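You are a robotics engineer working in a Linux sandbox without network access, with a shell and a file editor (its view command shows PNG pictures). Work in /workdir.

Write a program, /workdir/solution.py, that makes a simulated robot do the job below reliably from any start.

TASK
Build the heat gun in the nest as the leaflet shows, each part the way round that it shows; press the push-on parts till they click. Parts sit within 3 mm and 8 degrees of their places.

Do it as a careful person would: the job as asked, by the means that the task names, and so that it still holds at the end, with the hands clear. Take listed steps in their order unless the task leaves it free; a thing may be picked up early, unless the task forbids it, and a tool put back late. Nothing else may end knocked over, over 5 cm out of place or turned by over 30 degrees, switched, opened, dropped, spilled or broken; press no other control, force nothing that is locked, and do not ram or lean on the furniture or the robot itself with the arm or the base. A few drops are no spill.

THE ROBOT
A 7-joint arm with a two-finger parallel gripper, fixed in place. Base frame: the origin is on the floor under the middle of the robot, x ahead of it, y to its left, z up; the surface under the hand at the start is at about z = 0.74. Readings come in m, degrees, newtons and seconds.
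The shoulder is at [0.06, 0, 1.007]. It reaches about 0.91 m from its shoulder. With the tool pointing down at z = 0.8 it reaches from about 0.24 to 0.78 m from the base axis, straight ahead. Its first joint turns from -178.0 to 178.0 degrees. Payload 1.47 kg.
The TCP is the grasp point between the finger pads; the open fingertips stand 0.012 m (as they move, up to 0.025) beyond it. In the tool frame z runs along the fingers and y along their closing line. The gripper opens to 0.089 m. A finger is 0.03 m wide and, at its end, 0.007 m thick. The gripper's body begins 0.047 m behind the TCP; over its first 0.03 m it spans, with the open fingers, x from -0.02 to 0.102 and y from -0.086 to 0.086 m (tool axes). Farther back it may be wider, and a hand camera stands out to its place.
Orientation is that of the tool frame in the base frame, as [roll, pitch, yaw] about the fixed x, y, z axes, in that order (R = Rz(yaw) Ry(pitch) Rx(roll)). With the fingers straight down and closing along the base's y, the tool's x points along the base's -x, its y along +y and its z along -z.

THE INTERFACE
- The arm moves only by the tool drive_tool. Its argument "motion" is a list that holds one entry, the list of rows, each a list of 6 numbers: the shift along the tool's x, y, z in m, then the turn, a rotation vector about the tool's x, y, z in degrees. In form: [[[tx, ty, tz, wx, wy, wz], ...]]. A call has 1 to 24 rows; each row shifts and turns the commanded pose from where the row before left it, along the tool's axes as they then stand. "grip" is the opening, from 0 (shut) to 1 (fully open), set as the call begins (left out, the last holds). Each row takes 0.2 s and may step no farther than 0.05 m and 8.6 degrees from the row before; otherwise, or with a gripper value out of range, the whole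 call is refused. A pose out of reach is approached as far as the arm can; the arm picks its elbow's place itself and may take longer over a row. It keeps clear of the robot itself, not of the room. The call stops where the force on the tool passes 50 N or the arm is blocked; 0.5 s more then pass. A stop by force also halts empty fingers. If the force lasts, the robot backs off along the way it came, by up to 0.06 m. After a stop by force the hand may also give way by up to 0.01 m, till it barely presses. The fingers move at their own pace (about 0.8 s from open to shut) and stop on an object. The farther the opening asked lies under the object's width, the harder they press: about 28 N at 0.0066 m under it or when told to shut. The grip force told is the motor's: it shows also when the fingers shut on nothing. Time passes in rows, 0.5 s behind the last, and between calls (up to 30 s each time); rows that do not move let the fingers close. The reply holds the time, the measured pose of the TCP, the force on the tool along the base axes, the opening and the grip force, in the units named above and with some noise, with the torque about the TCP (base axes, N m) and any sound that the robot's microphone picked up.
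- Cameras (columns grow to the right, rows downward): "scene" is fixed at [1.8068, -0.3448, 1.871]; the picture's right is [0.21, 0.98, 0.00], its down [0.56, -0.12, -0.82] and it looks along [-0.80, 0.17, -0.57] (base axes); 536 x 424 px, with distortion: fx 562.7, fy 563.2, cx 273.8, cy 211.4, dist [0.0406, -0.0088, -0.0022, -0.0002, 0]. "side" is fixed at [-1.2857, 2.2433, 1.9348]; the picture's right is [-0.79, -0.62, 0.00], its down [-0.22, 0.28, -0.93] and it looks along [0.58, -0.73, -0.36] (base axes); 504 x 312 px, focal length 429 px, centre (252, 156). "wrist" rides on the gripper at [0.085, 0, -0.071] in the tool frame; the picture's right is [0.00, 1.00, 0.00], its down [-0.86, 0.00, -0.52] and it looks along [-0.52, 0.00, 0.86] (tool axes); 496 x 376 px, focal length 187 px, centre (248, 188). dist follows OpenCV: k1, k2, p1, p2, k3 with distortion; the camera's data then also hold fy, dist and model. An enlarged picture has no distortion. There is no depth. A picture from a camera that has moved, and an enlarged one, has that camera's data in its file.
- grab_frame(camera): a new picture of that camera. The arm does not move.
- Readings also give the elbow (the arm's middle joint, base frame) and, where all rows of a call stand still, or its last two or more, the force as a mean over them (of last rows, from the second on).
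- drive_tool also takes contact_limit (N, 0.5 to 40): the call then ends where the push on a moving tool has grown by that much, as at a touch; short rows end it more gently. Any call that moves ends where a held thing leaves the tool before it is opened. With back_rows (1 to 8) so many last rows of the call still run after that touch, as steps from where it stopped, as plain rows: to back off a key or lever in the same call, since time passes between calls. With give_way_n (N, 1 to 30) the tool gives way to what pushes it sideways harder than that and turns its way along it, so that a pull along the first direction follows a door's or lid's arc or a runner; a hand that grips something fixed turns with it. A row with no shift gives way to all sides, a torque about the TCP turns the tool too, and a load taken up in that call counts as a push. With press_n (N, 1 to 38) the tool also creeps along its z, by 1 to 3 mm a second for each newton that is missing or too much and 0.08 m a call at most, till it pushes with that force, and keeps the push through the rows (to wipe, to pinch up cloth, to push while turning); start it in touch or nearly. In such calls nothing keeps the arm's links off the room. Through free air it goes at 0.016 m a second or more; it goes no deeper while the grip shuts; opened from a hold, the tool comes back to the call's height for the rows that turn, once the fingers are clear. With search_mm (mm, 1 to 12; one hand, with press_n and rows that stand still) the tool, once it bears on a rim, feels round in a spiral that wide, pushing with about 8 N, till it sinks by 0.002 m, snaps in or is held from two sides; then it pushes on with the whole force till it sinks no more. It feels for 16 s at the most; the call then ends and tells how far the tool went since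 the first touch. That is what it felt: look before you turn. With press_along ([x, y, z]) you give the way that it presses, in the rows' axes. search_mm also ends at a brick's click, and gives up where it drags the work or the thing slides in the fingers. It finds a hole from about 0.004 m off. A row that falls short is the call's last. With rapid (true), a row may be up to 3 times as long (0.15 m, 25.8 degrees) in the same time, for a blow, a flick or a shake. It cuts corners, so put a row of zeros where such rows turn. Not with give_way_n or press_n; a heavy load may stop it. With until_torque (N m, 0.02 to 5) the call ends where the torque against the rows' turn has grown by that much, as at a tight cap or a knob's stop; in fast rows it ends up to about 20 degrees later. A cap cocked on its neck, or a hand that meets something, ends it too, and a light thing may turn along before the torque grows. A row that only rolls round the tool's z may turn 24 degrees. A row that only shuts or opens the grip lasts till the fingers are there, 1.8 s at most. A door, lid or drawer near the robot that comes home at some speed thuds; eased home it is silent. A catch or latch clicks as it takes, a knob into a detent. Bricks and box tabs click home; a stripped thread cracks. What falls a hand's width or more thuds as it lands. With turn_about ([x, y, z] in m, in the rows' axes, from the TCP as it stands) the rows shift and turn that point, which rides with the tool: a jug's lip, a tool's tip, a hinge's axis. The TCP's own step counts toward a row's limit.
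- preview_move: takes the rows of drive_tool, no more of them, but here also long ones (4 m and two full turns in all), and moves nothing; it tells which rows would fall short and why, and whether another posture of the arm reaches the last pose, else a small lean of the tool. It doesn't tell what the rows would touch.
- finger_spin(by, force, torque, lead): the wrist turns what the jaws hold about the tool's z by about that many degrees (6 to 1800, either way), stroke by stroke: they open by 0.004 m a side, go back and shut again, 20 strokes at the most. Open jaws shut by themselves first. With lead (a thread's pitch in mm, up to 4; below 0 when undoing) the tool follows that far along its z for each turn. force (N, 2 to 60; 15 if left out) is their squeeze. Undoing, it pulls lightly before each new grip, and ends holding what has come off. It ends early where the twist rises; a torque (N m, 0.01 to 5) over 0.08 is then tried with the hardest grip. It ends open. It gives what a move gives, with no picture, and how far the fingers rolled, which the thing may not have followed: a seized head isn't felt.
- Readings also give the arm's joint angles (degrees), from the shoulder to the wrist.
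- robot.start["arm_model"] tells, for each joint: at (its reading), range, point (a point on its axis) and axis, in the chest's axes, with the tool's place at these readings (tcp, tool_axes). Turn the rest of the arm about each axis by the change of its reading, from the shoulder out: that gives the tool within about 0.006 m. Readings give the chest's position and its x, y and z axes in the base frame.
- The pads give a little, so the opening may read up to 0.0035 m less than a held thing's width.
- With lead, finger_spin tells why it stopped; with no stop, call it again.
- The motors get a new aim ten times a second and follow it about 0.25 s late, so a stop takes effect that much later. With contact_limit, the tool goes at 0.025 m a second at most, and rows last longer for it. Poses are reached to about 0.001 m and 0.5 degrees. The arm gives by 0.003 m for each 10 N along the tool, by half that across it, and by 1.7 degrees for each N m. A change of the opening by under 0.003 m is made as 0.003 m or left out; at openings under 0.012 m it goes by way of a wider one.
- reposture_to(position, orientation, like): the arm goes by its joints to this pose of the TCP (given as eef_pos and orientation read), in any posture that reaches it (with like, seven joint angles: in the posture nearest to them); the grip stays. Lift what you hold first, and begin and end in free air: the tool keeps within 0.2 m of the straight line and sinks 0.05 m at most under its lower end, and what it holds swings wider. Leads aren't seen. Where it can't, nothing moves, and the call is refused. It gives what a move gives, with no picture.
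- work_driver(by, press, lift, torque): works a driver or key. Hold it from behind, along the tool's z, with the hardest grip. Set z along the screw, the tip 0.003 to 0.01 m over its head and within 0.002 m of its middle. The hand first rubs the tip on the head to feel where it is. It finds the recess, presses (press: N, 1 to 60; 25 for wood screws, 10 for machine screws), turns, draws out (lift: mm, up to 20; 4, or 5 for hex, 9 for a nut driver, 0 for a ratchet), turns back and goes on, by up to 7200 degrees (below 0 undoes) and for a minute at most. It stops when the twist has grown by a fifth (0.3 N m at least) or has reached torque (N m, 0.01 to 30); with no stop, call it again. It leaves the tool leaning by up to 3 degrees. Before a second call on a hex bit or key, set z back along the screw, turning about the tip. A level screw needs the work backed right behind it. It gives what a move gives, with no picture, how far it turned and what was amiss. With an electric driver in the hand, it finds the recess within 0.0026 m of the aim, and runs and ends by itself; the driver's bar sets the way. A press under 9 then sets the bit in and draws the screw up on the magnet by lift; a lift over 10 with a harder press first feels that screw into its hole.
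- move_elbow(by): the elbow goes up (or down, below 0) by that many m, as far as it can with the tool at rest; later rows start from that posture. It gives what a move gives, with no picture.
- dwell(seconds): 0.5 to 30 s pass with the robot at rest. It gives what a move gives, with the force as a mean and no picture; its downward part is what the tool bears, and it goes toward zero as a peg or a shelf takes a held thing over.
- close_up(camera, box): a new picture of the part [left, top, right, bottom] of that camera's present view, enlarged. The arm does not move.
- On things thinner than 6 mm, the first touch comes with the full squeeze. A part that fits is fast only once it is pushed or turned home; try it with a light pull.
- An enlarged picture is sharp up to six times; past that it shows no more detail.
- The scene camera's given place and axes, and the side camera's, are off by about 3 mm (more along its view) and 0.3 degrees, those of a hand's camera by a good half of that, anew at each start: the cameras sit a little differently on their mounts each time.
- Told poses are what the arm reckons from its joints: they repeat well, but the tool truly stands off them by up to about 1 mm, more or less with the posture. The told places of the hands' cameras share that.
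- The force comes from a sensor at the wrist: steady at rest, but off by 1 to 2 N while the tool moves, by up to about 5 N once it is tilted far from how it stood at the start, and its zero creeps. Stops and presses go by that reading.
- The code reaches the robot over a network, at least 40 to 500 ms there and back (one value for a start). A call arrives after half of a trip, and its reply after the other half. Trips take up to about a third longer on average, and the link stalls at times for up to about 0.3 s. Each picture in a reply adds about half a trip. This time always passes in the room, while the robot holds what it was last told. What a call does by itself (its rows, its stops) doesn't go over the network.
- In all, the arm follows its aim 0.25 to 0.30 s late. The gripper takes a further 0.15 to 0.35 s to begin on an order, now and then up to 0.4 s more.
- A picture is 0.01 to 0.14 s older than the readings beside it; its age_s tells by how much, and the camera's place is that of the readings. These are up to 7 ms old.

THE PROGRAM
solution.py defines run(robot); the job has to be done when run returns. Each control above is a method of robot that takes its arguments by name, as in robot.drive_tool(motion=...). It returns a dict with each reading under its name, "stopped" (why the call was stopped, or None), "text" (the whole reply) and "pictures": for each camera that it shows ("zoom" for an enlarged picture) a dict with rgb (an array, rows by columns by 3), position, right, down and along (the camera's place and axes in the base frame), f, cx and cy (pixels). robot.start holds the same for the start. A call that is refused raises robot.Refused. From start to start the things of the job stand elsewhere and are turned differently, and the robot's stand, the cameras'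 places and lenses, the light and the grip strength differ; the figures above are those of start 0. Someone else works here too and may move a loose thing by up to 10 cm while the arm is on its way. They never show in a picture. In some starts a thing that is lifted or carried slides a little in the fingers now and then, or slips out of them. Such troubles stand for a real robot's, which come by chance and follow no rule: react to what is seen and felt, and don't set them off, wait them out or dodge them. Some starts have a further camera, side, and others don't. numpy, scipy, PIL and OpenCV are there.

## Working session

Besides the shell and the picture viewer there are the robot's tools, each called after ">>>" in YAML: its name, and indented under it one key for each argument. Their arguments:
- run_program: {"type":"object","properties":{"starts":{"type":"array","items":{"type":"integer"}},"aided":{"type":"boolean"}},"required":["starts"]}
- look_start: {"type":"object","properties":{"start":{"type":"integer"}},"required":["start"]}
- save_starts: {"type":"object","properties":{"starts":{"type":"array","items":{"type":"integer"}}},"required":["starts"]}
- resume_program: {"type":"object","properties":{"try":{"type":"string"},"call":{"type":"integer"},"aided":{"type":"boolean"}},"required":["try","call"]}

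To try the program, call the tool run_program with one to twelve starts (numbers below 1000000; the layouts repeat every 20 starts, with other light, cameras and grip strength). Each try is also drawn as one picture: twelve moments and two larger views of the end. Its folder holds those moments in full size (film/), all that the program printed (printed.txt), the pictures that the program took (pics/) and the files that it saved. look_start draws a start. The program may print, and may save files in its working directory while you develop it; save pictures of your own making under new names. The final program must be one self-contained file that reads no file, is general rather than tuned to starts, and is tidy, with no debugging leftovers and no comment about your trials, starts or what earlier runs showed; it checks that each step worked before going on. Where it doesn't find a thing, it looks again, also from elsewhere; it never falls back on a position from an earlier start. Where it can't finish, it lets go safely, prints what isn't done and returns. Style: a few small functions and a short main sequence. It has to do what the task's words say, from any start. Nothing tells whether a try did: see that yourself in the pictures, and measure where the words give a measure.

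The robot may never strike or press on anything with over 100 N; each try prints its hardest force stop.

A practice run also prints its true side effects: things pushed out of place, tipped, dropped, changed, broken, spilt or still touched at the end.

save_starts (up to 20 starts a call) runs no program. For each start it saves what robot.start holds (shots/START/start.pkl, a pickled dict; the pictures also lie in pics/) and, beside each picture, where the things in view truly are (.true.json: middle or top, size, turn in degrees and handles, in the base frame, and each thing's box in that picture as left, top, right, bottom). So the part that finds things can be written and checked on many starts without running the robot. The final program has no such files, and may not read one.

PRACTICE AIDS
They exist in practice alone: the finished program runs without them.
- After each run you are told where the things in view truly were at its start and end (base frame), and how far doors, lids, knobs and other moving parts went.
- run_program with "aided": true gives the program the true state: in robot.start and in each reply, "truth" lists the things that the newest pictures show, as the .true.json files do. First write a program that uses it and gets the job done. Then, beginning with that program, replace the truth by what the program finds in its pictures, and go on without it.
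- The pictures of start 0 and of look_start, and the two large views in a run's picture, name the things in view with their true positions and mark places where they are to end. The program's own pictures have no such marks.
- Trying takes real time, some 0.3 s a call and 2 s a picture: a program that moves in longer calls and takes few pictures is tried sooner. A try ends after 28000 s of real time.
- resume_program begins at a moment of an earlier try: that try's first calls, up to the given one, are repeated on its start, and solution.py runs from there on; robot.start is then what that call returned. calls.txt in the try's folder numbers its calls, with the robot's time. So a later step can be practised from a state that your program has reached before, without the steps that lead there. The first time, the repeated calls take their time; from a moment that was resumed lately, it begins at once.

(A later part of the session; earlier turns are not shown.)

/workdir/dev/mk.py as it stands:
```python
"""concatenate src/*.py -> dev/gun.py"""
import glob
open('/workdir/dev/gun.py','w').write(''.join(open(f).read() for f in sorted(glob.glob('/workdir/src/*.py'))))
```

>>> resume_program:
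  try: "012_start15"
  call: 82

```text
start 15: the program crashed; ended at 542 s after 197 calls; force stops 0; side effects: none; picture: runs/026_start15/film.png
truly, at the start (base frame, m): lower housing half middle [0.37, -0.13, 0.758], turned -93.0 degrees; air grille middle [0.555, -0.334, 0.774], turned 12.0 degrees; vane ring middle [0.563, -0.377, 0.774], turned 9.0 degrees; heater cartridge middle [0.616, -0.305, 0.772], turned 5.0 degrees; fan motor middle [0.343, -0.266, 0.767], turned -7.0 degrees; ceramic cutout middle [0.599, 0.228, 0.754], turned 179.0 degrees; trigger switch middle [0.33, 0.31, 0.754], turned -125.0 degrees; speed board middle [0.475, 0.606, 0.754], turned 124.0 degrees; block capacitor middle [0.27, 0.413, 0.754], turned -151.0 degrees; mains inlet middle [0.377, 0.391, 0.755], turned 164.0 degrees; trigger middle [0.421, 0.518, 0.751], turned -115.0 degrees; fan wheel middle [0.611, 0.082, 0.748], turned 76.0 degrees; upper housing half middle [0.595, 0.421, 0.759], turned 86.0 degrees; heat shield middle [0.542, -0.268, 0.778], turned -79.0 degrees; spot nozzle middle [0.651, -0.136, 0.755], turned 109.0 degrees; grip pad middle [0.435, -0.367, 0.745], turned -111.0 degrees
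truly, at the end (base frame, m): lower housing half middle [0.443, 0.105, 0.783], turned -90.0 degrees; fan motor middle [0.343, -0.266, 0.767], turned -7.0 degrees; ceramic cutout middle [0.599, 0.228, 0.754], turned 179.0 degrees; trigger switch middle [0.33, 0.31, 0.754], turned -125.0 degrees; speed board middle [0.475, 0.606, 0.754], turned 124.0 degrees; block capacitor middle [0.27, 0.413, 0.754], turned -151.0 degrees; mains inlet middle [0.377, 0.391, 0.755], turned 164.0 degrees; trigger middle [0.421, 0.518, 0.751], turned -115.0 degrees; fan wheel middle [0.611, 0.082, 0.748], turned 76.0 degrees; upper housing half middle [0.443, 0.105, 0.813], turned -90.0 degrees; heat shield middle [0.513, 0.002, 0.793], turned 66.0 degrees; spot nozzle middle [0.513, -0.05, 0.792], turned 0.0 degrees; grip pad middle [0.425, 0.127, 0.819], turned -90.0 degrees; heat knob middle [0.513, 0.124, 0.83], turned 19.0 degrees; leaflet middle [0.821, 0.081, 0.873], turned -93.0 degrees
gun.Lost: the lower half is not where it was
```

```bash
cd /workdir && dev/lg 026 "fit |plan |search|left the|==|!!|heard|stopped|press_n" 170 | sed -n '/checkpoint heater/,$p'
```

```text
== checkpoint heater call 132
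  plan upper half 0.5s merit 8.0 w58 spread 6.0 short 0.0 tip [47.8 -0.5 1.3] z [-0.01 -0.00 -1.00] x [1.00 0.00 -0.01] pick [-0 0 47] place [0 0 -108]
   fit upper half [135, 137] [0.38 -0.91 -0.05 0.32 -0.10 0.02] score 0.71 [0.74 0.67]
    fit upper half [147] [-0.26 0.08 0.99 0.07 -0.59 0.21] score 0.75 [0.75]
   fit lower half [146, 149] [0.36 -0.97 -0.46 1.37 -0.51 -0.68] score 0.65 [0.61 0.62]
   fit upper half [150] [0.04 0.03 0.04 -0.04 -0.04 -0.04] score 0.77 [0.77]
   #156 t325 12r [-0.0 0.4 16.8] {'contact_limit': 5} -> [514.0 150.3 821.9] F[0.1 -0.6 1.0] g58.0/28 stopped in row 12: TOUCH
  #157 t326 4r [0.0 0.0 0.0] {'press_n': 10} -> [514.4 150.6 820.7] F[-1.5 0.3 8.1] g58.0/28 
  #158 t328 4r [0.0 0.0 0.0] {'press_n': 20} -> [515.3 150.8 817.2] F[-3.3 -1.3 18.6] g58.0/28 
  #159 t329 4r [0.0 0.0 0.0] {'press_n': 30} -> [515.7 151.1 816.1] F[-8.0 -1.6 28.5] g58.0/27 heard: snap
  #160 t331 4r [-0.0 0.0 0.0] {'press_n': 1} -> [513.3 150.9 816.1] F[-0.4 0.2 0.9] g58.0/28 
   fit upper half [163, 165] [-0.63 0.61 -0.82 -1.55 0.17 -0.05] score 0.74 [0.74 0.72]
== checkpoint upper half call 165
  plan heat shield 0.5s merit 10.6 w57.0 spread 6.0 short 0.0 tip [193.8 -2.3 -11.3] z [-0.00 0.02 -1.00] x [1.00 -0.01 -0.00] pick [-0 0 -50] place [-0 -1 -91]
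   fit heat shield [167, 169] [-0.35 0.03 -0.21 0.04 -0.02 0.01] score 0.78 [0.79 0.79]
    fit heat shield [178] [-0.14 -0.05 -0.17 -0.02 0.01 -0.22] score 0.68 [0.70]
   fit heater [175, 177] [-1.54 0.13 -2.23 -0.06 0.32 0.04] score 0.71 [0.70 0.70]
   fit heat shield [180] [-0.00 -0.02 -0.03 -0.01 -0.01 -0.08] score 0.70 [0.73]
   #187 t385 23r [-33.9 0.8 0.3] {'contact_limit': 5} -> [513.0 6.1 802.3] F[-0.7 -3.5 1.0] g56.0/28 heard: snap
  #188 t387 4r [0.0 0.0 0.0] {'press_n': 1} -> [513.0 6.0 802.2] F[-0.7 -1.0 0.6] g56.0/28 
   fit heat shield [191, 193] [0.39 0.52 -0.07 0.38 0.09 -0.07] score 0.70 [0.76 0.70]
== checkpoint heat shield call 193
  plan nozzle 0.6s merit 10.1 w39.6 spread 6.0 short 0.0 tip [236.5 -2.5 -13.9] z [-0.01 0.02 -1.00] x [-1.00 0.01 0.01] pick [-11 18 -148] place [0 -1 94]
   fit nozzle [195, 197] [-0.14 0.33 -0.36 1.16 0.39 -0.19] score 0.57 [0.62 0.58]
    fit nozzle [208] [-0.15 -0.02 -0.32 -0.02 3.58 -0.09] score 0.73 [0.76]
   fit heater [205, 207] [-0.41 0.71 -0.30 0.03 0.06 0.22] score 0.66 [0.65 0.61]
   fit nozzle [210] [0.01 -0.03 -0.08 0.00 0.03 0.03] score 0.73 [0.76]
   #216 t440 15r [21.5 0.0 -1.2] {'contact_limit': 5} -> [512.7 -42.5 803.5] F[0.0 -0.1 0.1] g39.2/28 stopped in row 15: TOUCH
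  #217 t442 4r [-0.0 -0.0 0.0] {'press_n': 10} -> [512.7 -38.1 803.7] F[0.8 -6.7 0.1] g39.2/28 heard: snap
  #218 t443 4r [0.0 -0.0 0.0] {'press_n': 1} -> [512.9 -38.1 803.5] F[0.5 -1.0 0.4] g39.2/28 
   fit nozzle [221, 223] [0.60 0.10 0.36 0.06 -0.34 -0.04] score 0.66 [0.64 0.68]
== checkpoint nozzle call 223
  plan knob 1.1s merit 10.6 w22 spread 6.0 short 0.0 tip [76.3 -2.3 32.2] z [-0.00 0.02 -1.00] x [-0.25 0.97 0.02] pick [-0 0 4] place [-0 -1 -1]
   fit knob [225, 227] [0.06 0.06 0.34 0.19 -0.05 -1.11] score 0.63 [0.67 0.67]
    fit knob [233] [-0.46 -0.05 -0.46 -0.06 0.57 -0.00] score 0.69 [0.73]
   fit upper half [232, 235] [-1.12 0.76 -0.19 -1.54 0.07 0.18] score 0.76 [0.79 0.76]
   fit knob [236] [-0.02 -0.02 -0.06 -0.03 0.10 0.00] score 0.70 [0.74]
   #239 t479 8r [0.3 0.0 10.7] {'contact_limit': 5} -> [514.0 123.8 855.0] F[0.0 0.1 0.5] g21.6/28 stopped in row 5: TOUCH
  #240 t481 4r [0.0 0.0 0.0] {'press_n': 10} -> [515.2 124.0 855.0] F[-2.5 -0.4 10.5] g21.6/28 
  #241 t482 4r [0.0 0.0 0.0] {'press_n': 20} -> [516.9 123.8 848.6] F[-2.5 -1.5 17.6] g21.6/28 heard: snap
  #242 t484 4r [0.0 -0.0 0.0] {'press_n': 1} -> [513.9 123.4 848.5] F[0.4 0.0 0.7] g21.6/28 
   fit knob [245, 247] [0.56 0.20 -0.47 0.68 0.26 -0.03] score 0.63 [0.70 0.66]
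== checkpoint knob call 247
  plan grip pad 0.5s merit 10.4 w23 spread 6.0 short 0.0 tip [72.0 -88.9 23.3] z [-0.00 -0.01 -1.00] x [0.26 0.96 -0.01] pick [-0 0 8] place [0 0 -34]
   fit grip pad [249, 251] [0.19 0.08 0.23 -0.07 0.20 0.06] score 0.56 [0.57 0.57]
    fit grip pad [259] [-0.32 -0.06 -0.40 0.08 0.54 1.16] score 0.42 [0.48]
   fit upper half [258, 261] [0.84 -0.37 3.39 2.52 -1.02 -0.39] score 0.78 [0.78 0.73]
   fit grip pad [262] [-0.89 -0.30 1.17 0.09 -1.37 -0.58] score 0.52 [0.56]
  #267 t523 4r [-0.0 0.0 0.0] {'press_n': 10} -> [425.8 127.1 841.9] F[-2.2 -1.1 10.5] g22.7/28 
  #268 t524 4r [0.0 0.0 0.0] {'press_n': 20} -> [426.2 127.2 841.3] F[-4.2 -2.6 19.0] g22.7/28 
  #269 t526 4r [0.0 0.0 0.0] {'press_n': 30} -> [426.3 127.2 839.6] F[-9.6 -4.8 28.7] g22.7/28 heard: snap
  #270 t527 4r [0.0 0.0 0.0] {'press_n': 1} -> [424.5 126.8 839.8] F[0.6 0.1 0.7] g22.7/28 
   fit grip pad [273, 275] [0.30 0.65 -2.18 -2.11 0.80 0.58] score 0.48 [0.47 0.52]
== checkpoint grip pad call 275
  fit lower half [277, 279] [1.59 0.65 -2.84 -4.98 -10.56 0.01] score 0.34 [0.54 0.22]
  !! sight the lower half is not where it was
 !! true_up the lower half is not where it was
```

```bash
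cd /workdir && ls && wc -l src/*.py && cat solution.py && cat dev/dbg.py
```

```text
dev
ph15
ph15b
pics
runs
shots
solution.py
src
start0
sv
v
  147 src/a_geometry.py
  203 src/b_models.py
  265 src/c_vision.py
  165 src/d_planning.py
  105 src/e_arm.py
  198 src/f_finding.py
  234 src/g_building.py
 1317 total
import sys; sys.path.insert(0,'/workdir/dev')
from dbg import *
def run(robot):
    b=begin(robot,'012_start15/cp_survey.pkl')
    for p in b.parts[:2]+b.parts[12:]:
        gun.fit_part(b,p); checkpoint(p.name)
    gun.true_up(b)
"""dev wrapper: tracing, checkpoints"""
import sys,os,pickle,time,importlib,functools,traceback
sys.path.insert(0,'/workdir/dev')
import mk, gun
from gun import *
np.set_printoptions(precision=2,suppress=True,linewidth=200)
S=dict(n=0,pic=0,arm=None,bench=None,depth=0)
def P(*a):
    with open('log.txt','a') as f: f.write(' '*S['depth']+' '.join(str(x) for x in a)+'\n')
def f1(v,n=1): return '['+' '.join(f'{x:.{n}f}' for x in v)+']'
class Rob:
    def __init__(s,r): s.r=r; s.start=r.start; s.Refused=r.Refused
    def __getattr__(s,name):
        f=getattr(s.r,name)
        def g(**k):
            try: r=f(**k)
            except s.r.Refused as e: P('REFUSED',name,e); raise
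            S['n']+=1
            if name!='close_up':
                rows=np.array(k['motion'][0]) if 'motion' in k else np.zeros((0,6))
                opt={a:(round(b,3) if isinstance(b,float) else b) for a,b in k.items() if a not in ('motion','press_along')}
                if 'eef_pos' not in r: P(name,r['text']); return r
                extra=[l for l in r['text'].split('\n') if l.split(':')[0] not in ('time','eef_pos','orientation','contact_force','torque','finger_gap','grasp_force','joint angles','elbow','chest position','chest axes','mean force',"joints allow a turn about the tool's z of",'') and not l.startswith('truth')]
                P(f"#{S['n']} t{r['time']:.0f} {len(rows)}r {f1(rows[:,:3].sum(0)*1000)} {opt or ''} -> {f1(np.array(r['eef_pos'])*1000)} F{f1(r['contact_force'])} M{f1(r['torque'],2)} J{f1(r['joint angles'][2::2]+r['joint angles'][5:6],0)} g{r['finger_gap']*1000:.1f}/{r['grasp_force']:.0f}",' | '.join(extra)[:400])
            return r
        return g
def wrap_fn(obj,name,show):
    f=getattr(obj,name)
    @functools.wraps(f)
    def g(*a,**k):
        t=time.process_time(); r=f(*a,**k); show(r,time.process_time()-t,*a,**k); return r
    setattr(obj,name,g)
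def trace(obj,name,label):
    f=getattr(obj,name)
    def g(*a,**k):
        P('>',name,label(*a,**k)); S['depth']+=1
        try: return f(*a,**k)
        except gun.Trouble as e: P('!!',name,e); raise
        finally: S['depth']-=1
    setattr(obj,name,g)
def nameof(shape):
    return next((n for n,t in S['bench'].things.items() if t.shape is shape),'?')
def draw(v,items,others=()):
    im=np.ascontiguousarray(v.rgb[...,::-1])
    for s,T in items:
        p,n=v.seen(s,T,others)
        if len(p)<3: continue
        o,w=v.edge_offsets(v.project(p),n,max(.8,.15*v.f/norm(v.eye-p.mean(0))))
        for u,ww in zip(v.project(p),w): cv2.circle(im,tuple((u*16).astype(int)),12,(255,255,0) if ww>.4 else (255,0,255),-1,cv2.LINE_AA,4)
    return im
def on_view(v,t,arm,*a):
    S['pic']+=1; v.n=S['n']; os.makedirs('w',exist_ok=True); b=S['bench']
    pickle.dump(dict(rgb=v.rgb,f=v.f,centre=v.centre,camera=v.camera,tool=v.fingers[1],gap=arm.gap,wood=v.wood,mount=arm.mount,held=arm.held,load=arm.load and arm.load.name,poses={n:t.pose for n,t in b.things.items()}),open(f'w/{v.n}.pkl','wb'))
def on_fit(r,t,shape,T,views,slack=None,reach=2,others=(),axes=np.eye(4)):
    if sys._getframe(2).f_code.co_name in ('search','<listcomp>','locate'): return
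    c=apply(T,shape.centre); F=pose(*c,*unpose(axes)[3:]); d=unpose(inv(F)@r[0]@inv(T)@F)
    P('fit',nameof(shape),[v.n for v in views][:4],f1(d,2),f'score {r[1]:.2f}',f1([gun.match(v,shape,r[0],others) for v in views[:4]],2))
    os.makedirs('fit',exist_ok=True)
    if len(views)<=3:
        for v in views: cv2.imwrite(f'fit/{v.n}.png',draw(v,[(shape,r[0])],others))
def on_plan(m,t,part,goals,here,there,sh,*a):
    if m is None: P('plan',part.name,'NONE',f'{t:.1f}s'); return
    U=inv(S['bench'].nest.pose)@m.goal@m.grasp
    P('plan',part.name,f'{t:.1f}s merit {m.merit:.1f} w{m.width} spread {m.spread} short {m.short:.1f} tip',f1(apply(U,[0,0,finger_tip(m.width)])),'z',f1(U[:3,2],2),'x',f1(U[:3,0],2),'pick',f1(posture(m.source@m.grasp,sh),0),'place',f1(posture(m.goal@m.grasp,sh),0))
def on_search(r,t,thing,view,*a):
    if r[1]>.3: P('search',thing.name,view.n,f'{r[1]:.2f}',f1(apply(r[0],thing.shape.centre)))
wrap_fn(gun.Arm,'view',on_view); wrap_fn(gun,'fit',on_fit); wrap_fn(gun,'locate',lambda r,t,sh,T,vs,sl,lo,ot,ax:on_fit(r,t,sh,T,vs,sl,2,ot,ax)); wrap_fn(gun,'plan_move',on_plan); wrap_fn(gun,'search',on_search)
wrap_fn(gun,'calibrate',lambda r,t,sh,T,vs,fv:P('calibrated nest',f1(unpose(r[0]),2),'mount',f1(unpose(r[1]),2),f1([gun.match(v,sh,r[0],()) for v in vs],2),f1([gun.match(v,*v.fingers,()) for v in fv],2)))
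def on_line(r,t,arm,poses,**k):
    g=poses[-1]
    if len(poses)>1 and norm(poses[-2][:3,3]-g[:3,3])<4: P('   lack(gun)',f1((apply(g,25*Z)-apply(arm.tool,25*Z))@(S['bench'].nest.pose[:3,:3]),2),f1(unpose(inv(arm.tool)@g)[3:],2))
wrap_fn(gun.Arm,'follow',on_line)
for n,f in list(vars(gun).items()):
    if n not in ('way_in','entry') and callable(f) and hasattr(f,'__code__') and f.__code__.co_varnames[:1]==('bench',) and f.__code__.co_argcount:
        trace(gun,n,lambda b,*a,**k: getattr(a[0],'name','') if a else '')
ARM=('mount','wood','held','shoulder','camera','lens')
def checkpoint(name):
    b=S['bench']; a=b.arm
    st=dict(n=S['n'],arm={k:getattr(a,k) for k in ARM},load=a.load and a.load.name,table=b.table,top=b.top,things={n:(t.pose,t.seated) for n,t in b.things.items()})
    pickle.dump(st,open(f'cp_{name.replace(" ","_")}.pkl','wb')); P(f'== checkpoint {name} call {S["n"]}')
def begin(robot,cp=None):
    sys.tracebacklimit=-2
    r=Rob(robot)
    if cp:
        st=pickle.load(open('/workdir/runs/'+cp,'rb')); r.start=dict(robot.start); r.start['pictures']={'wrist':st['arm']['lens']}
        if 'eef_pos' not in r.start or 'chest position' not in r.start: r.start.update(robot.dwell(seconds=0.5)); r.start['pictures']={'wrist':st['arm']['lens']}; st['n']+=1
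    a=gun.Arm(r); b=gun.Bench(a); S['bench']=b
    if cp:
        for k,v in st['arm'].items(): setattr(a,k,v)
        S['n']=st['n']; b.table,b.top=st['table'],st['top']; a.load=st['load'] and b.things[st['load']]
        for n,(T,s) in st['things'].items(): b.things[n].pose,b.things[n].seated=T,s
        if a.held is None or not a.load: a.held=pose()
        if cp<'018':
            b.nest.pose=b.nest.pose@pose(z=1)
            for p in b.parts:
                if p.seated: p.pose=b.nest.pose@p.seat
    return b
```

```bash
cd /workdir && cat src/a_geometry.py src/b_models.py
```

```text
"""Builds the heat gun in its nest, step by step as the leaflet shows.

Things are found by fitting solid models to the edges in the wrist camera's pictures.
Lengths are in mm and angles in degrees; poses are 4x4 matrices in the base frame.
"""
from collections import namedtuple
from functools import lru_cache
from itertools import islice, product

import cv2
import numpy as np
from scipy.optimize import linear_sum_assignment
from scipy.spatial import ConvexHull
from scipy.spatial.transform import Rotation

inv, norm = np.linalg.inv, np.linalg.norm
X, Y, Z = np.eye(3)


# ---------------------------------------------------------------- geometry

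def pose(x=0, y=0, z=0, rx=0, ry=0, rz=0):
    """A pose from a shift and a rotation vector."""
    T = np.eye(4)
    T[:3, :3] = Rotation.from_rotvec([rx, ry, rz], degrees=True).as_matrix()
    T[:3, 3] = x, y, z
    return T


def unpose(T):
    return np.r_[T[:3, 3], Rotation.from_matrix(T[:3, :3]).as_rotvec(degrees=True)]


def apply(T, points):
    return np.asarray(points, float) @ T[:3, :3].T + T[:3, 3]


def unit(v):
    return v / (norm(v, axis=-1, keepdims=True) + 1e-12)


def angle(a, b):
    return np.degrees(np.arctan2(norm(np.cross(a, b)), a @ b))


def bearing(v):
    return np.degrees(np.arctan2(v[1], v[0]))


def wrap(degrees):
    return (degrees + 180) % 360 - 180


def swing(a, b):
    """The least rotation that takes direction a to direction b."""
    axis = np.cross(a, b)
    return pose(0, 0, 0, *unit(axis if norm(axis) > 1e-6 else np.cross(a, [1, 2, 3])) * angle(a, b))


def about(point, T):
    """The motion T, made about a point instead of the origin."""
    return pose(*point) @ T @ pose(*-point)


def grid(xs, ys, zs=(0,)):
    return np.stack(np.meshgrid(xs, ys, zs, indexing="ij"), -1).reshape(-1, 3).astype(float)


def box(x0, x1, y0, y1, z0, z1, bevel=0):
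    """Corners of a box whose top edges are bevelled."""
    top = grid((x0 + bevel, x1 - bevel), (y0 + bevel, y1 - bevel), (z1,))
    return np.r_[grid((x0, x1), (y0, y1), (z0, z1 - bevel)), top]


def prism(outline, z0, z1):
    return np.array([(x, y, z) for x, y in outline for z in (z0, z1)], float)


def bar(section, x0, x1):
    return np.array([(x, y, z) for y, z in section for x in (x0, x1)], float)


def lathe(*profile, sides=32):
    """Points of a round solid about z, from (radius, z) pairs."""
    a = (np.arange(sides) + 0.5) * 2 * np.pi / sides
    return np.concatenate([np.c_[r * np.cos(a), r * np.sin(a), 0 * a + z] for r, z in profile])


def placed(T, *solids):
    return [apply(T, solid) for solid in solids]


def paired(*solids):
    """The solids and their mirror images across y = 0."""
    return [solid * [1, side, 1] for solid in solids for side in (1, -1)]


def hull_planes(hull):
    return np.unique(hull.equations.round(5), axis=0)


def hull_edges(hull, step):
    """Points along a hull's edges, each with the edge's direction and the normals of its two faces."""
    n, edges = hull.equations[:, :3], []
    for i, k in np.argwhere(hull.neighbors > np.arange(len(n))[:, None]):
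        j = hull.neighbors[i, k]
        if n[i] @ n[j] < 0.9999:
            a, b = hull.points[np.delete(hull.simplices[i], k)]
            count = max(1, int(norm(b - a) / step))
            edges += [(a + (b - a) * (m + 0.5) / count, unit(b - a), n[i], n[j]) for m in range(count)]
    return edges


class Shape:
    """A union of convex solids. Those given as `bulk` fill space, but their edges are not looked for."""

    def __init__(self, *solids, bulk=(), step=1.5):
        self.solids = [*solids, *bulk]
        hulls = [ConvexHull(points) for points in self.solids]
        self.faces = [hull_planes(hull) for hull in hulls]
        self.first = np.cumsum([0] + [len(p) for p in self.faces[:-1]])
        self.planes = np.concatenate(self.faces).astype(np.float32)
        self.edges = np.array([e for hull in hulls[:len(solids)] for e in hull_edges(hull, step)])
        self.corners = np.concatenate(self.solids)
        self.centre = np.average([s.mean(0) for s in self.solids], 0, [hull.volume for hull in hulls])
        self.radius = norm(self.corners - self.centre, axis=1).max()

    def hides(self, points, eye):
        """Which points this shape hides from the eye."""
        rays = unit(eye - points)
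        hidden = norm(np.cross(self.centre - points, rays), axis=1) < self.radius
        gap = points[hidden].astype(np.float32) @ self.planes[:, :3].T + self.planes[:, 3] + 0.03
        rate = rays[hidden].astype(np.float32) @ self.planes[:, :3].T + 1e-9
        if len(gap):
            enter = np.maximum.reduceat(np.where(rate < 0, -gap / rate, 0), self.first, axis=1)
            leave = np.minimum.reduceat(np.where(rate > 0, -gap / rate, 1e9), self.first, axis=1)
            hidden[hidden] = (enter < leave).any(axis=1)
        return hidden

    def outline(self, eye):
        """Points and directions of the silhouettes and creases that face the eye."""
        p, t, n1, n2 = self.edges.transpose(1, 0, 2)
        ray = unit(eye - p)
        a, b = (ray * n1).sum(1) > 0, (ray * n2).sum(1) > 0
        sharp = (n1 * n2).sum(1) < 0.87
        keep = ((a != b) | (a & sharp)) & (np.abs((ray * t).sum(1)) < 0.95)
        return p[keep], t[keep]


# ---------------------------------------------------------------- models
# The gun's frame: x runs along the barrel from its rear end, z = 0 is where the halves meet.

HANDLE = pose(96, rz=-15)
NEST_HEIGHT = 54
POCKETS = {"cutout": (0, -43.1, 24, 12), "switch": (-8, -69, 16, 26), "board": (0, -105.9, 26, 32),
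           "capacitor": (0, -135.4, 26, 12), "inlet": (0, -157.3, 24, 17)}
TRIGGER_PIN = pose(9.46, -62)


def finger_tip(gap):
    """How far the fingertips stand beyond the TCP at an opening."""
    return np.sqrt(55 ** 2 - (gap / 2 - 9) ** 2) - 30.1


def finger_solids(gap):
    plate = [(x * side, z) for x, z in [(13, 0), (16, -3), (16, -40)] for side in (1, -1)]
    solids = [box(-15, 15, 0, 2, -38.5, -1.5), np.array([(x, y, z) for x, z in plate for y in (2, 6.95)]),
              box(-8, 8, 6, 13.9, -45, -11.7)]
    links = bar([(1, -48), (7, -38), (15, -38), (40, -62), (40, -75), (1, -75)], -17, 17)
    return paired(*placed(pose(0, gap / 2, finger_tip(gap)), *solids, links))


@lru_cache(maxsize=None)
def finger_shape(gap):
    solids = finger_solids(gap)
    return Shape(*solids[:6], bulk=solids[6:] + [box(-20, 20, -55, 55, -150, -47)])


def nest_shape():
    def post(half, length):
        return bar([(half, -42), (half, -15), (half + 4, -8), (half + 12, -8), (half + 12, -42)], -length / 2, length / 2)

    def cradle(half):
        return *paired(post(half, 18)), box(-9, 9, -half, half, -42, -29.5)
    return Shape(*placed(pose(29), *cradle(29.5)), *placed(pose(139), *cradle(29.5)), apply(pose(rz=90), post(0.5, 36)),
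                 *placed(HANDLE @ pose(y=-159, rz=-90), *cradle(25.5)), box(94, 164.4, -157, -143, -42, -41.9),
                 box(-22, 183.6, -189.7, 54.7, -NEST_HEIGHT, -42, 1.5), step=2.5)


def lower_shape():
    ribs = [(0, 3.1, 21), (10.2, 13.1, 21), (48.5, 51.4, 6), (55, 58.1, 14.3), (84, 87.1, 14.3), (90.65, 93.6, 9),
            (102.7, 111.7, 18.5), (116.8, 120, 17.8)]
    barrel = paired(box(0, 174, 26, 29, -8, 0), box(171, 189, 17.8, 24.3, -1, -0.05), box(138.5, 154.5, 24, 26, -1, 7, 0.7),
                    *[box(x0, x1, r + 1, 27, -4, -0.05) for x0, x1, r in ribs])
    handle = [box(-21, -18, -149, -33, -8, -0.05), box(18, 21, -149, -86.5, -8, -0.05), box(18, 21, -53.5, -24, -8, -0.05),
              box(-25, -18, -168.8, -148.9, -8, 0), box(18, 25, -168.8, -148.9, -8, 0),
              apply(TRIGGER_PIN, lathe((2.35, -13), (2.35, 4), (1, 7), sides=16))]
    for x, y, width, length in POCKETS.values():
        for w, d, turn in (width, length, 0), (width, length, 180), (0.7 * length, width, 90), (0.7 * length, width, -90):
            handle += placed(pose(x, y, rz=turn), box(-w / 2, w / 2, d / 2 + 0.6, d / 2 + 2.6, -16.5, -3, 0.7))
    shell = paired(bar([(26, -8), (29, -8), (23, -23), (20, -20)], 0, 174), bar([(20, -20), (23, -23), (8, -29), (0, -29), (0, -26)], 0, 174),
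                   bar([(18, -1), (24, -1), (17, -17), (13, -13)], 171, 189), bar([(13, -13), (17, -17), (0, -24), (0, -18)], 171, 189))
    grip = [box(-20, 20, -150, -27, -21, -16.5), box(-25, 25, -168.8, -148.9, -29, -16.5), box(-21, -18, -168, -33, -17, -8),
            box(18, 21, -168, -24, -17, -12), box(16, 18, -129, -121, -8, 7), box(-18, -16, -129, -121, -8, 7)]
    return Shape(*barrel, *placed(HANDLE, *handle), bulk=shell + placed(HANDLE, *grip), step=2)


def upper_shape():
    def arch(half, height, radius):
        a = np.linspace(0, np.pi / 2, 6)
        side = np.r_[[(half, 0)], np.c_[half - radius + radius * np.cos(a), height - radius + radius * np.sin(a)]]
        return np.r_[side, side * [-1, 1]]
    vents = [box(19.2 + 6 * i, 21.8 + 6 * i, -11, 11, 28, 29.1) for i in range(6)]
    handle = placed(HANDLE @ pose(rz=-90), bar(arch(21, 21.5, 13), 20, 150), bar([(25, 0), (25, 22), (18, 29), (-18, 29), (-25, 22), (-25, 0)], 148.9, 168.8),
                    box(64.85, 116.8, -3.06, 3.06, 15, 23.4))
    return Shape(bar(arch(29, 29, 21), 0.5, 7), bar(arch(29, 29, 21), 7, 173.6), bar(arch(24, 24, 23.9), 170, 188.5), *handle, *vents,
                 apply(pose(75.2), lathe((3.1, 28), (3.1, 36), (2.1, 37), sides=16)), box(106.2, 162, -6, 6, 28, 29.1), step=2)


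def block(width, length, height, *marks):
    """A bevelled block with marks (x0, x1, y0, y1) on its top."""
    body = box(-width / 2, width / 2, -length / 2, length / 2, 0, height, 1)
    return body, *[box(*mark, height - 1, height + 0.1 + 0.02 * i) for i, mark in enumerate(marks)]


def disc(half, *radii):
    return Shape(lathe((24, -half), (25, 1 - half), (25, half - 1), (24, half)),
                 *[lathe((r, -half - 0.05 * i), (r, half + 0.05 * i)) for i, r in enumerate(radii, 1)])


def rings(z, *radii):
    """Circles that show on a flat face at height z."""
    return [lathe((r, z - 0.05 * i), (r, z + 0.05 * i), sides=32 if r > 8 else 16) for i, r in enumerate(radii, 1)]


class Thing:
    """Something on the table: its shape, its main colour, and its pose once it has been found."""

    def __init__(self, name, colour, shape, rests=None, turns=1):
        self.name, self.colour, self.shape, self.turns = name, colour, shape, turns
        self.rests = rests or [pose(z=-shape.corners[:, 2].min())]
        self.pose, self.origin, self.seat, self.seated = None, None, pose(), False

    @property
    def centre(self):
        return apply(self.pose, self.shape.centre)


ROUND = 24


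class Part(Thing):
    """A part of the gun.

    seat: its place in the gun's frame. turns: how many turns about its z look alike (ROUND if all do).
    holds: where the fingers can pinch it. ups: its directions that can point up at rest, the usual one first.
    depth: how far it goes into or onto its seat. push: the way it is pushed on, if it is a push-on part.
    """

    def __init__(self, name, colour, shape, seat, holds, ups, depth, turns=1, push=None, base="lower half", two_faced=False):
        super().__init__(name, colour, shape, [resting(shape, up) for up in ups], turns)
        self.seat, self.holds, self.depth, self.push, self.base = seat, holds, depth, push, base
        self.alike = [pose(rz=360 * i / turns) @ pose(rx=flip) for i in range(turns) for flip in (0, 180)[:1 + two_faced]]


def resting(shape, up):
    """The pose in which a shape comes to rest on z = 0 when put down with this direction up."""
    planes = hull_planes(ConvexHull(shape.corners))
    for _ in range(4):
        rate = planes[:, :3] @ -up
        plane = planes[np.argmax(rate / -(planes[:, :3] @ shape.centre + planes[:, 3]))]
        up = -unit(plane[:3])
    return pose(z=-plane[3]) @ swing(up, Z)


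def hold(width, frame, across, up):
    """A pinch along the frame's y, on faces that span the given ranges of its x and z."""
    return width, frame, grid(np.linspace(*across, 13), (0,), np.linspace(*up, 13))


def block_holds(width, length, height):
    return [hold(width, pose(rz=90), (-length / 2, length / 2), (1, height - 1)),
            hold(length, pose(), (-width / 2, width / 2), (1, height - 1))]


def round_hold(radius, z0, z1):
    return hold(2 * radius, pose(), (0, 0), (z0, z1))


def face_hold(thickness, middle, radius):
    width, frame, patch = hold(thickness, pose(z=middle, rx=90), (-radius, radius), (-radius, radius))
    return width, frame, patch[norm(patch, axis=1) < radius + 0.01]


def gun_parts():
    """The parts, in the leaflet's order."""
    def in_pocket(name, colour, height, *solids, turns=2, ups=(Z, X, Y, -Z)):
        x, y, width, length = POCKETS[name]
        return Part(name, colour, Shape(*solids), HANDLE @ pose(x, y, -16.5), block_holds(width, length, height), ups, 14, turns)

    every_way = Z, X, -X, Y, -Y, -Z
    terminals = [(-2.5, 2.5, y - 1.5, y + 1.5) for y in (-7, 0, 7)]
    fins = [box(4.1 * i - 0.85, 4.1 * i + 0.85, -3, 14, 2, 28.5) for i in range(-2, 3)]
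    blade = [(4.6, 4.5), (7.9, 7.3), (15.9, 7.3), (21.15, -22.6), (12.5, -23.1), (4.6, -22.6)]
    housing_holds = lambda z0, z1: [hold(42, HANDLE @ pose(rz=90), (-112, -88), (z0, z1)), hold(58, pose(), (35, 60), (z0, z1))]
    return [
        Part("lower half", "green", lower_shape(), pose(), housing_holds(-8, 0), [Z], 22, base="nest"),
        Part("heater", "plain", Shape(lathe((20.7, 0), (21.5, 0.8), (21.5, 3.2), (20.7, 4)), lathe((17.45, 4), (17.45, 127.8))),
             pose(112.25, ry=90), [round_hold(17.45, 30, 110)], [X], 22, ROUND),
        Part("vane ring", "blue", disc(4, 20.4, 10.3), pose(98.15, ry=90), [face_hold(8, 0, 24), round_hold(25, -3, 3)],
             [X, Z], 25, ROUND, two_faced=True),
        Part("motor", "plain", Shape(lathe((13.9, 0), (13.9, 6)), lathe((13.9, 6), (13.9, 36.5), (12.7, 37.7)), lathe((4.5, 37), (4.5, 39.4), (3.9, 40)),
                                     lathe((1.57, 38), (1.57, 54), (0.9, 55), sides=16)),
             pose(90, ry=-90), [round_hold(13.9, 1, 36)], [Z, X], 14, ROUND),
        Part("fan wheel", "plain", Shape(lathe((22.5, 0), (22.5, 2)), lathe((22.5, 14.5), (22.5, 16)), *rings(16, 16, 5, 1.9), *rings(0, 1.9),
                                         bulk=[lathe((20, 1), (20, 15))], step=0.45),
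             pose(46.3, ry=-90), [face_hold(16, 8, 22), round_hold(22.2, 0, 16)], [Z, X, -Z], 11.3, ROUND, X, "motor"),
        Part("air grille", "dark", disc(3, 18.7), pose(6.65, ry=90), [face_hold(6, 0, 24), round_hold(25, -2, 2)],
             [X, Z], 25, ROUND, two_faced=True),
        Part("trigger", "red", Shape(prism(blade, 0, 23), lathe((5.75, 0), (5.75, 23)), *rings(23, 2.9), *rings(0, 2.9)), HANDLE @ TRIGGER_PIN @ pose(z=-11.5),
             [hold(30.2, pose(y=-7.8), (8, 16), (0, 23))], every_way, 19),
        in_pocket("switch", "plain", 28, *block(16, 26, 28, (-5.5, 5.5, -10, 10), *terminals)),
        Part("board", "blue", Shape(box(-13, 13, -16, 16, 0, 4, 0.5), box(-9, 9, -14.6, -5.5, 2, 19.4, 1), *fins), HANDLE @ pose(*POCKETS["board"][:2], -16.5),
             [hold(18.1, pose(rz=90), (-3, 14), (4, 28.5))], (Z, X, -X, Y, -Y, -Z), 14),
        in_pocket("cutout", "plain", 28, *block(24, 12, 28, (5, 9, -2.5, 2.5), (-9, -5, -2.5, 2.5))),
        in_pocket("inlet", "plain", 30, *block(24, 17, 30, (4, 8, 2.5, 7.5), (-8, -4, 2.5, 7.5)), prism([(-5, 0), (5, 0), (0, -7)], 29, 30.1), turns=1, ups=every_way),
        in_pocket("capacitor", "yellow", 28, *block(26, 12, 28)),
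        Part("upper half", "green", upper_shape(), pose(), housing_holds(0, 8), [Z], 14, push=-Z),
        Part("heat shield", "dark", Shape(lathe((28.7, 0), (28.7, 17.5), (24.5, 44)), *rings(0, 26.2), *rings(44, 18.35)),
             pose(174, ry=90), [round_hold(28.5, 0, 17.5)], [X, Z, -Z], 67, ROUND, -X, "heater"),
        Part("nozzle", "plain", Shape(lathe((19.8, 0), (19.8, 18), (6, 39.5)), lathe((6, 39.5), (5.7, 54)), *rings(0, 18.7)),
             pose(222, ry=90), [round_hold(19.8, 0, 18)], [X - 0.4 * Z, Z], 19, ROUND, -X, "heater"),
        Part("knob", "red", Shape(lathe((11.05, 0), (11.05, 12.7), (9.7, 14))), pose(75.2, z=29.5), [round_hold(11, 0, 13)],
             [Z, X, -Z], 8, ROUND, -Z, "upper half"),
        Part("grip pad", "dark", Shape(box(-11.5, 11.5, -32, 32, 0, 10.5, 1.5)), HANDLE @ pose(y=-90.8, z=21),
             [hold(23, pose(rz=90), (-16, 16), (0, 9))], [Z, X, -Z], 3, 2, -Z, "upper half"),
    ]


RACK_PLACES = {"heater": pose(-65.7, 39.6, 31.8, ry=90), "vane ring": pose(59.2, -26.2, 34, ry=90),
               "air grille": pose(15.4, -26.2, 34, ry=90), "heat shield": pose(-73.7, -26.5, 37.9, ry=90)}


def fixtures():
    """The leaflet on its stand, the nest and the rack."""
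    sheet = apply(pose(ry=30.5), box(0, 2, -213.3, 213.3, 0, 330))
    stand = np.r_[apply(pose(3), sheet), grid((210,), (-213, 213))]
    cradles = [box(x - 8, x + 8, -50, -2, 0, 20) for x in (15.4, 59.2)] + [box(-72, -30, -50, -2, 0, 24), box(-50, 45, 20, 60, 0, 24)]
    return (Thing("leaflet", "plain", Shape(sheet, bulk=[stand], step=6), [pose()]), Thing("nest", "brown", nest_shape()),
            Thing("rack", "brown", Shape(box(-80.4, 80.4, -64.7, 64.7, 0, 5.5, 1), bulk=cradles, step=2.5)))
```

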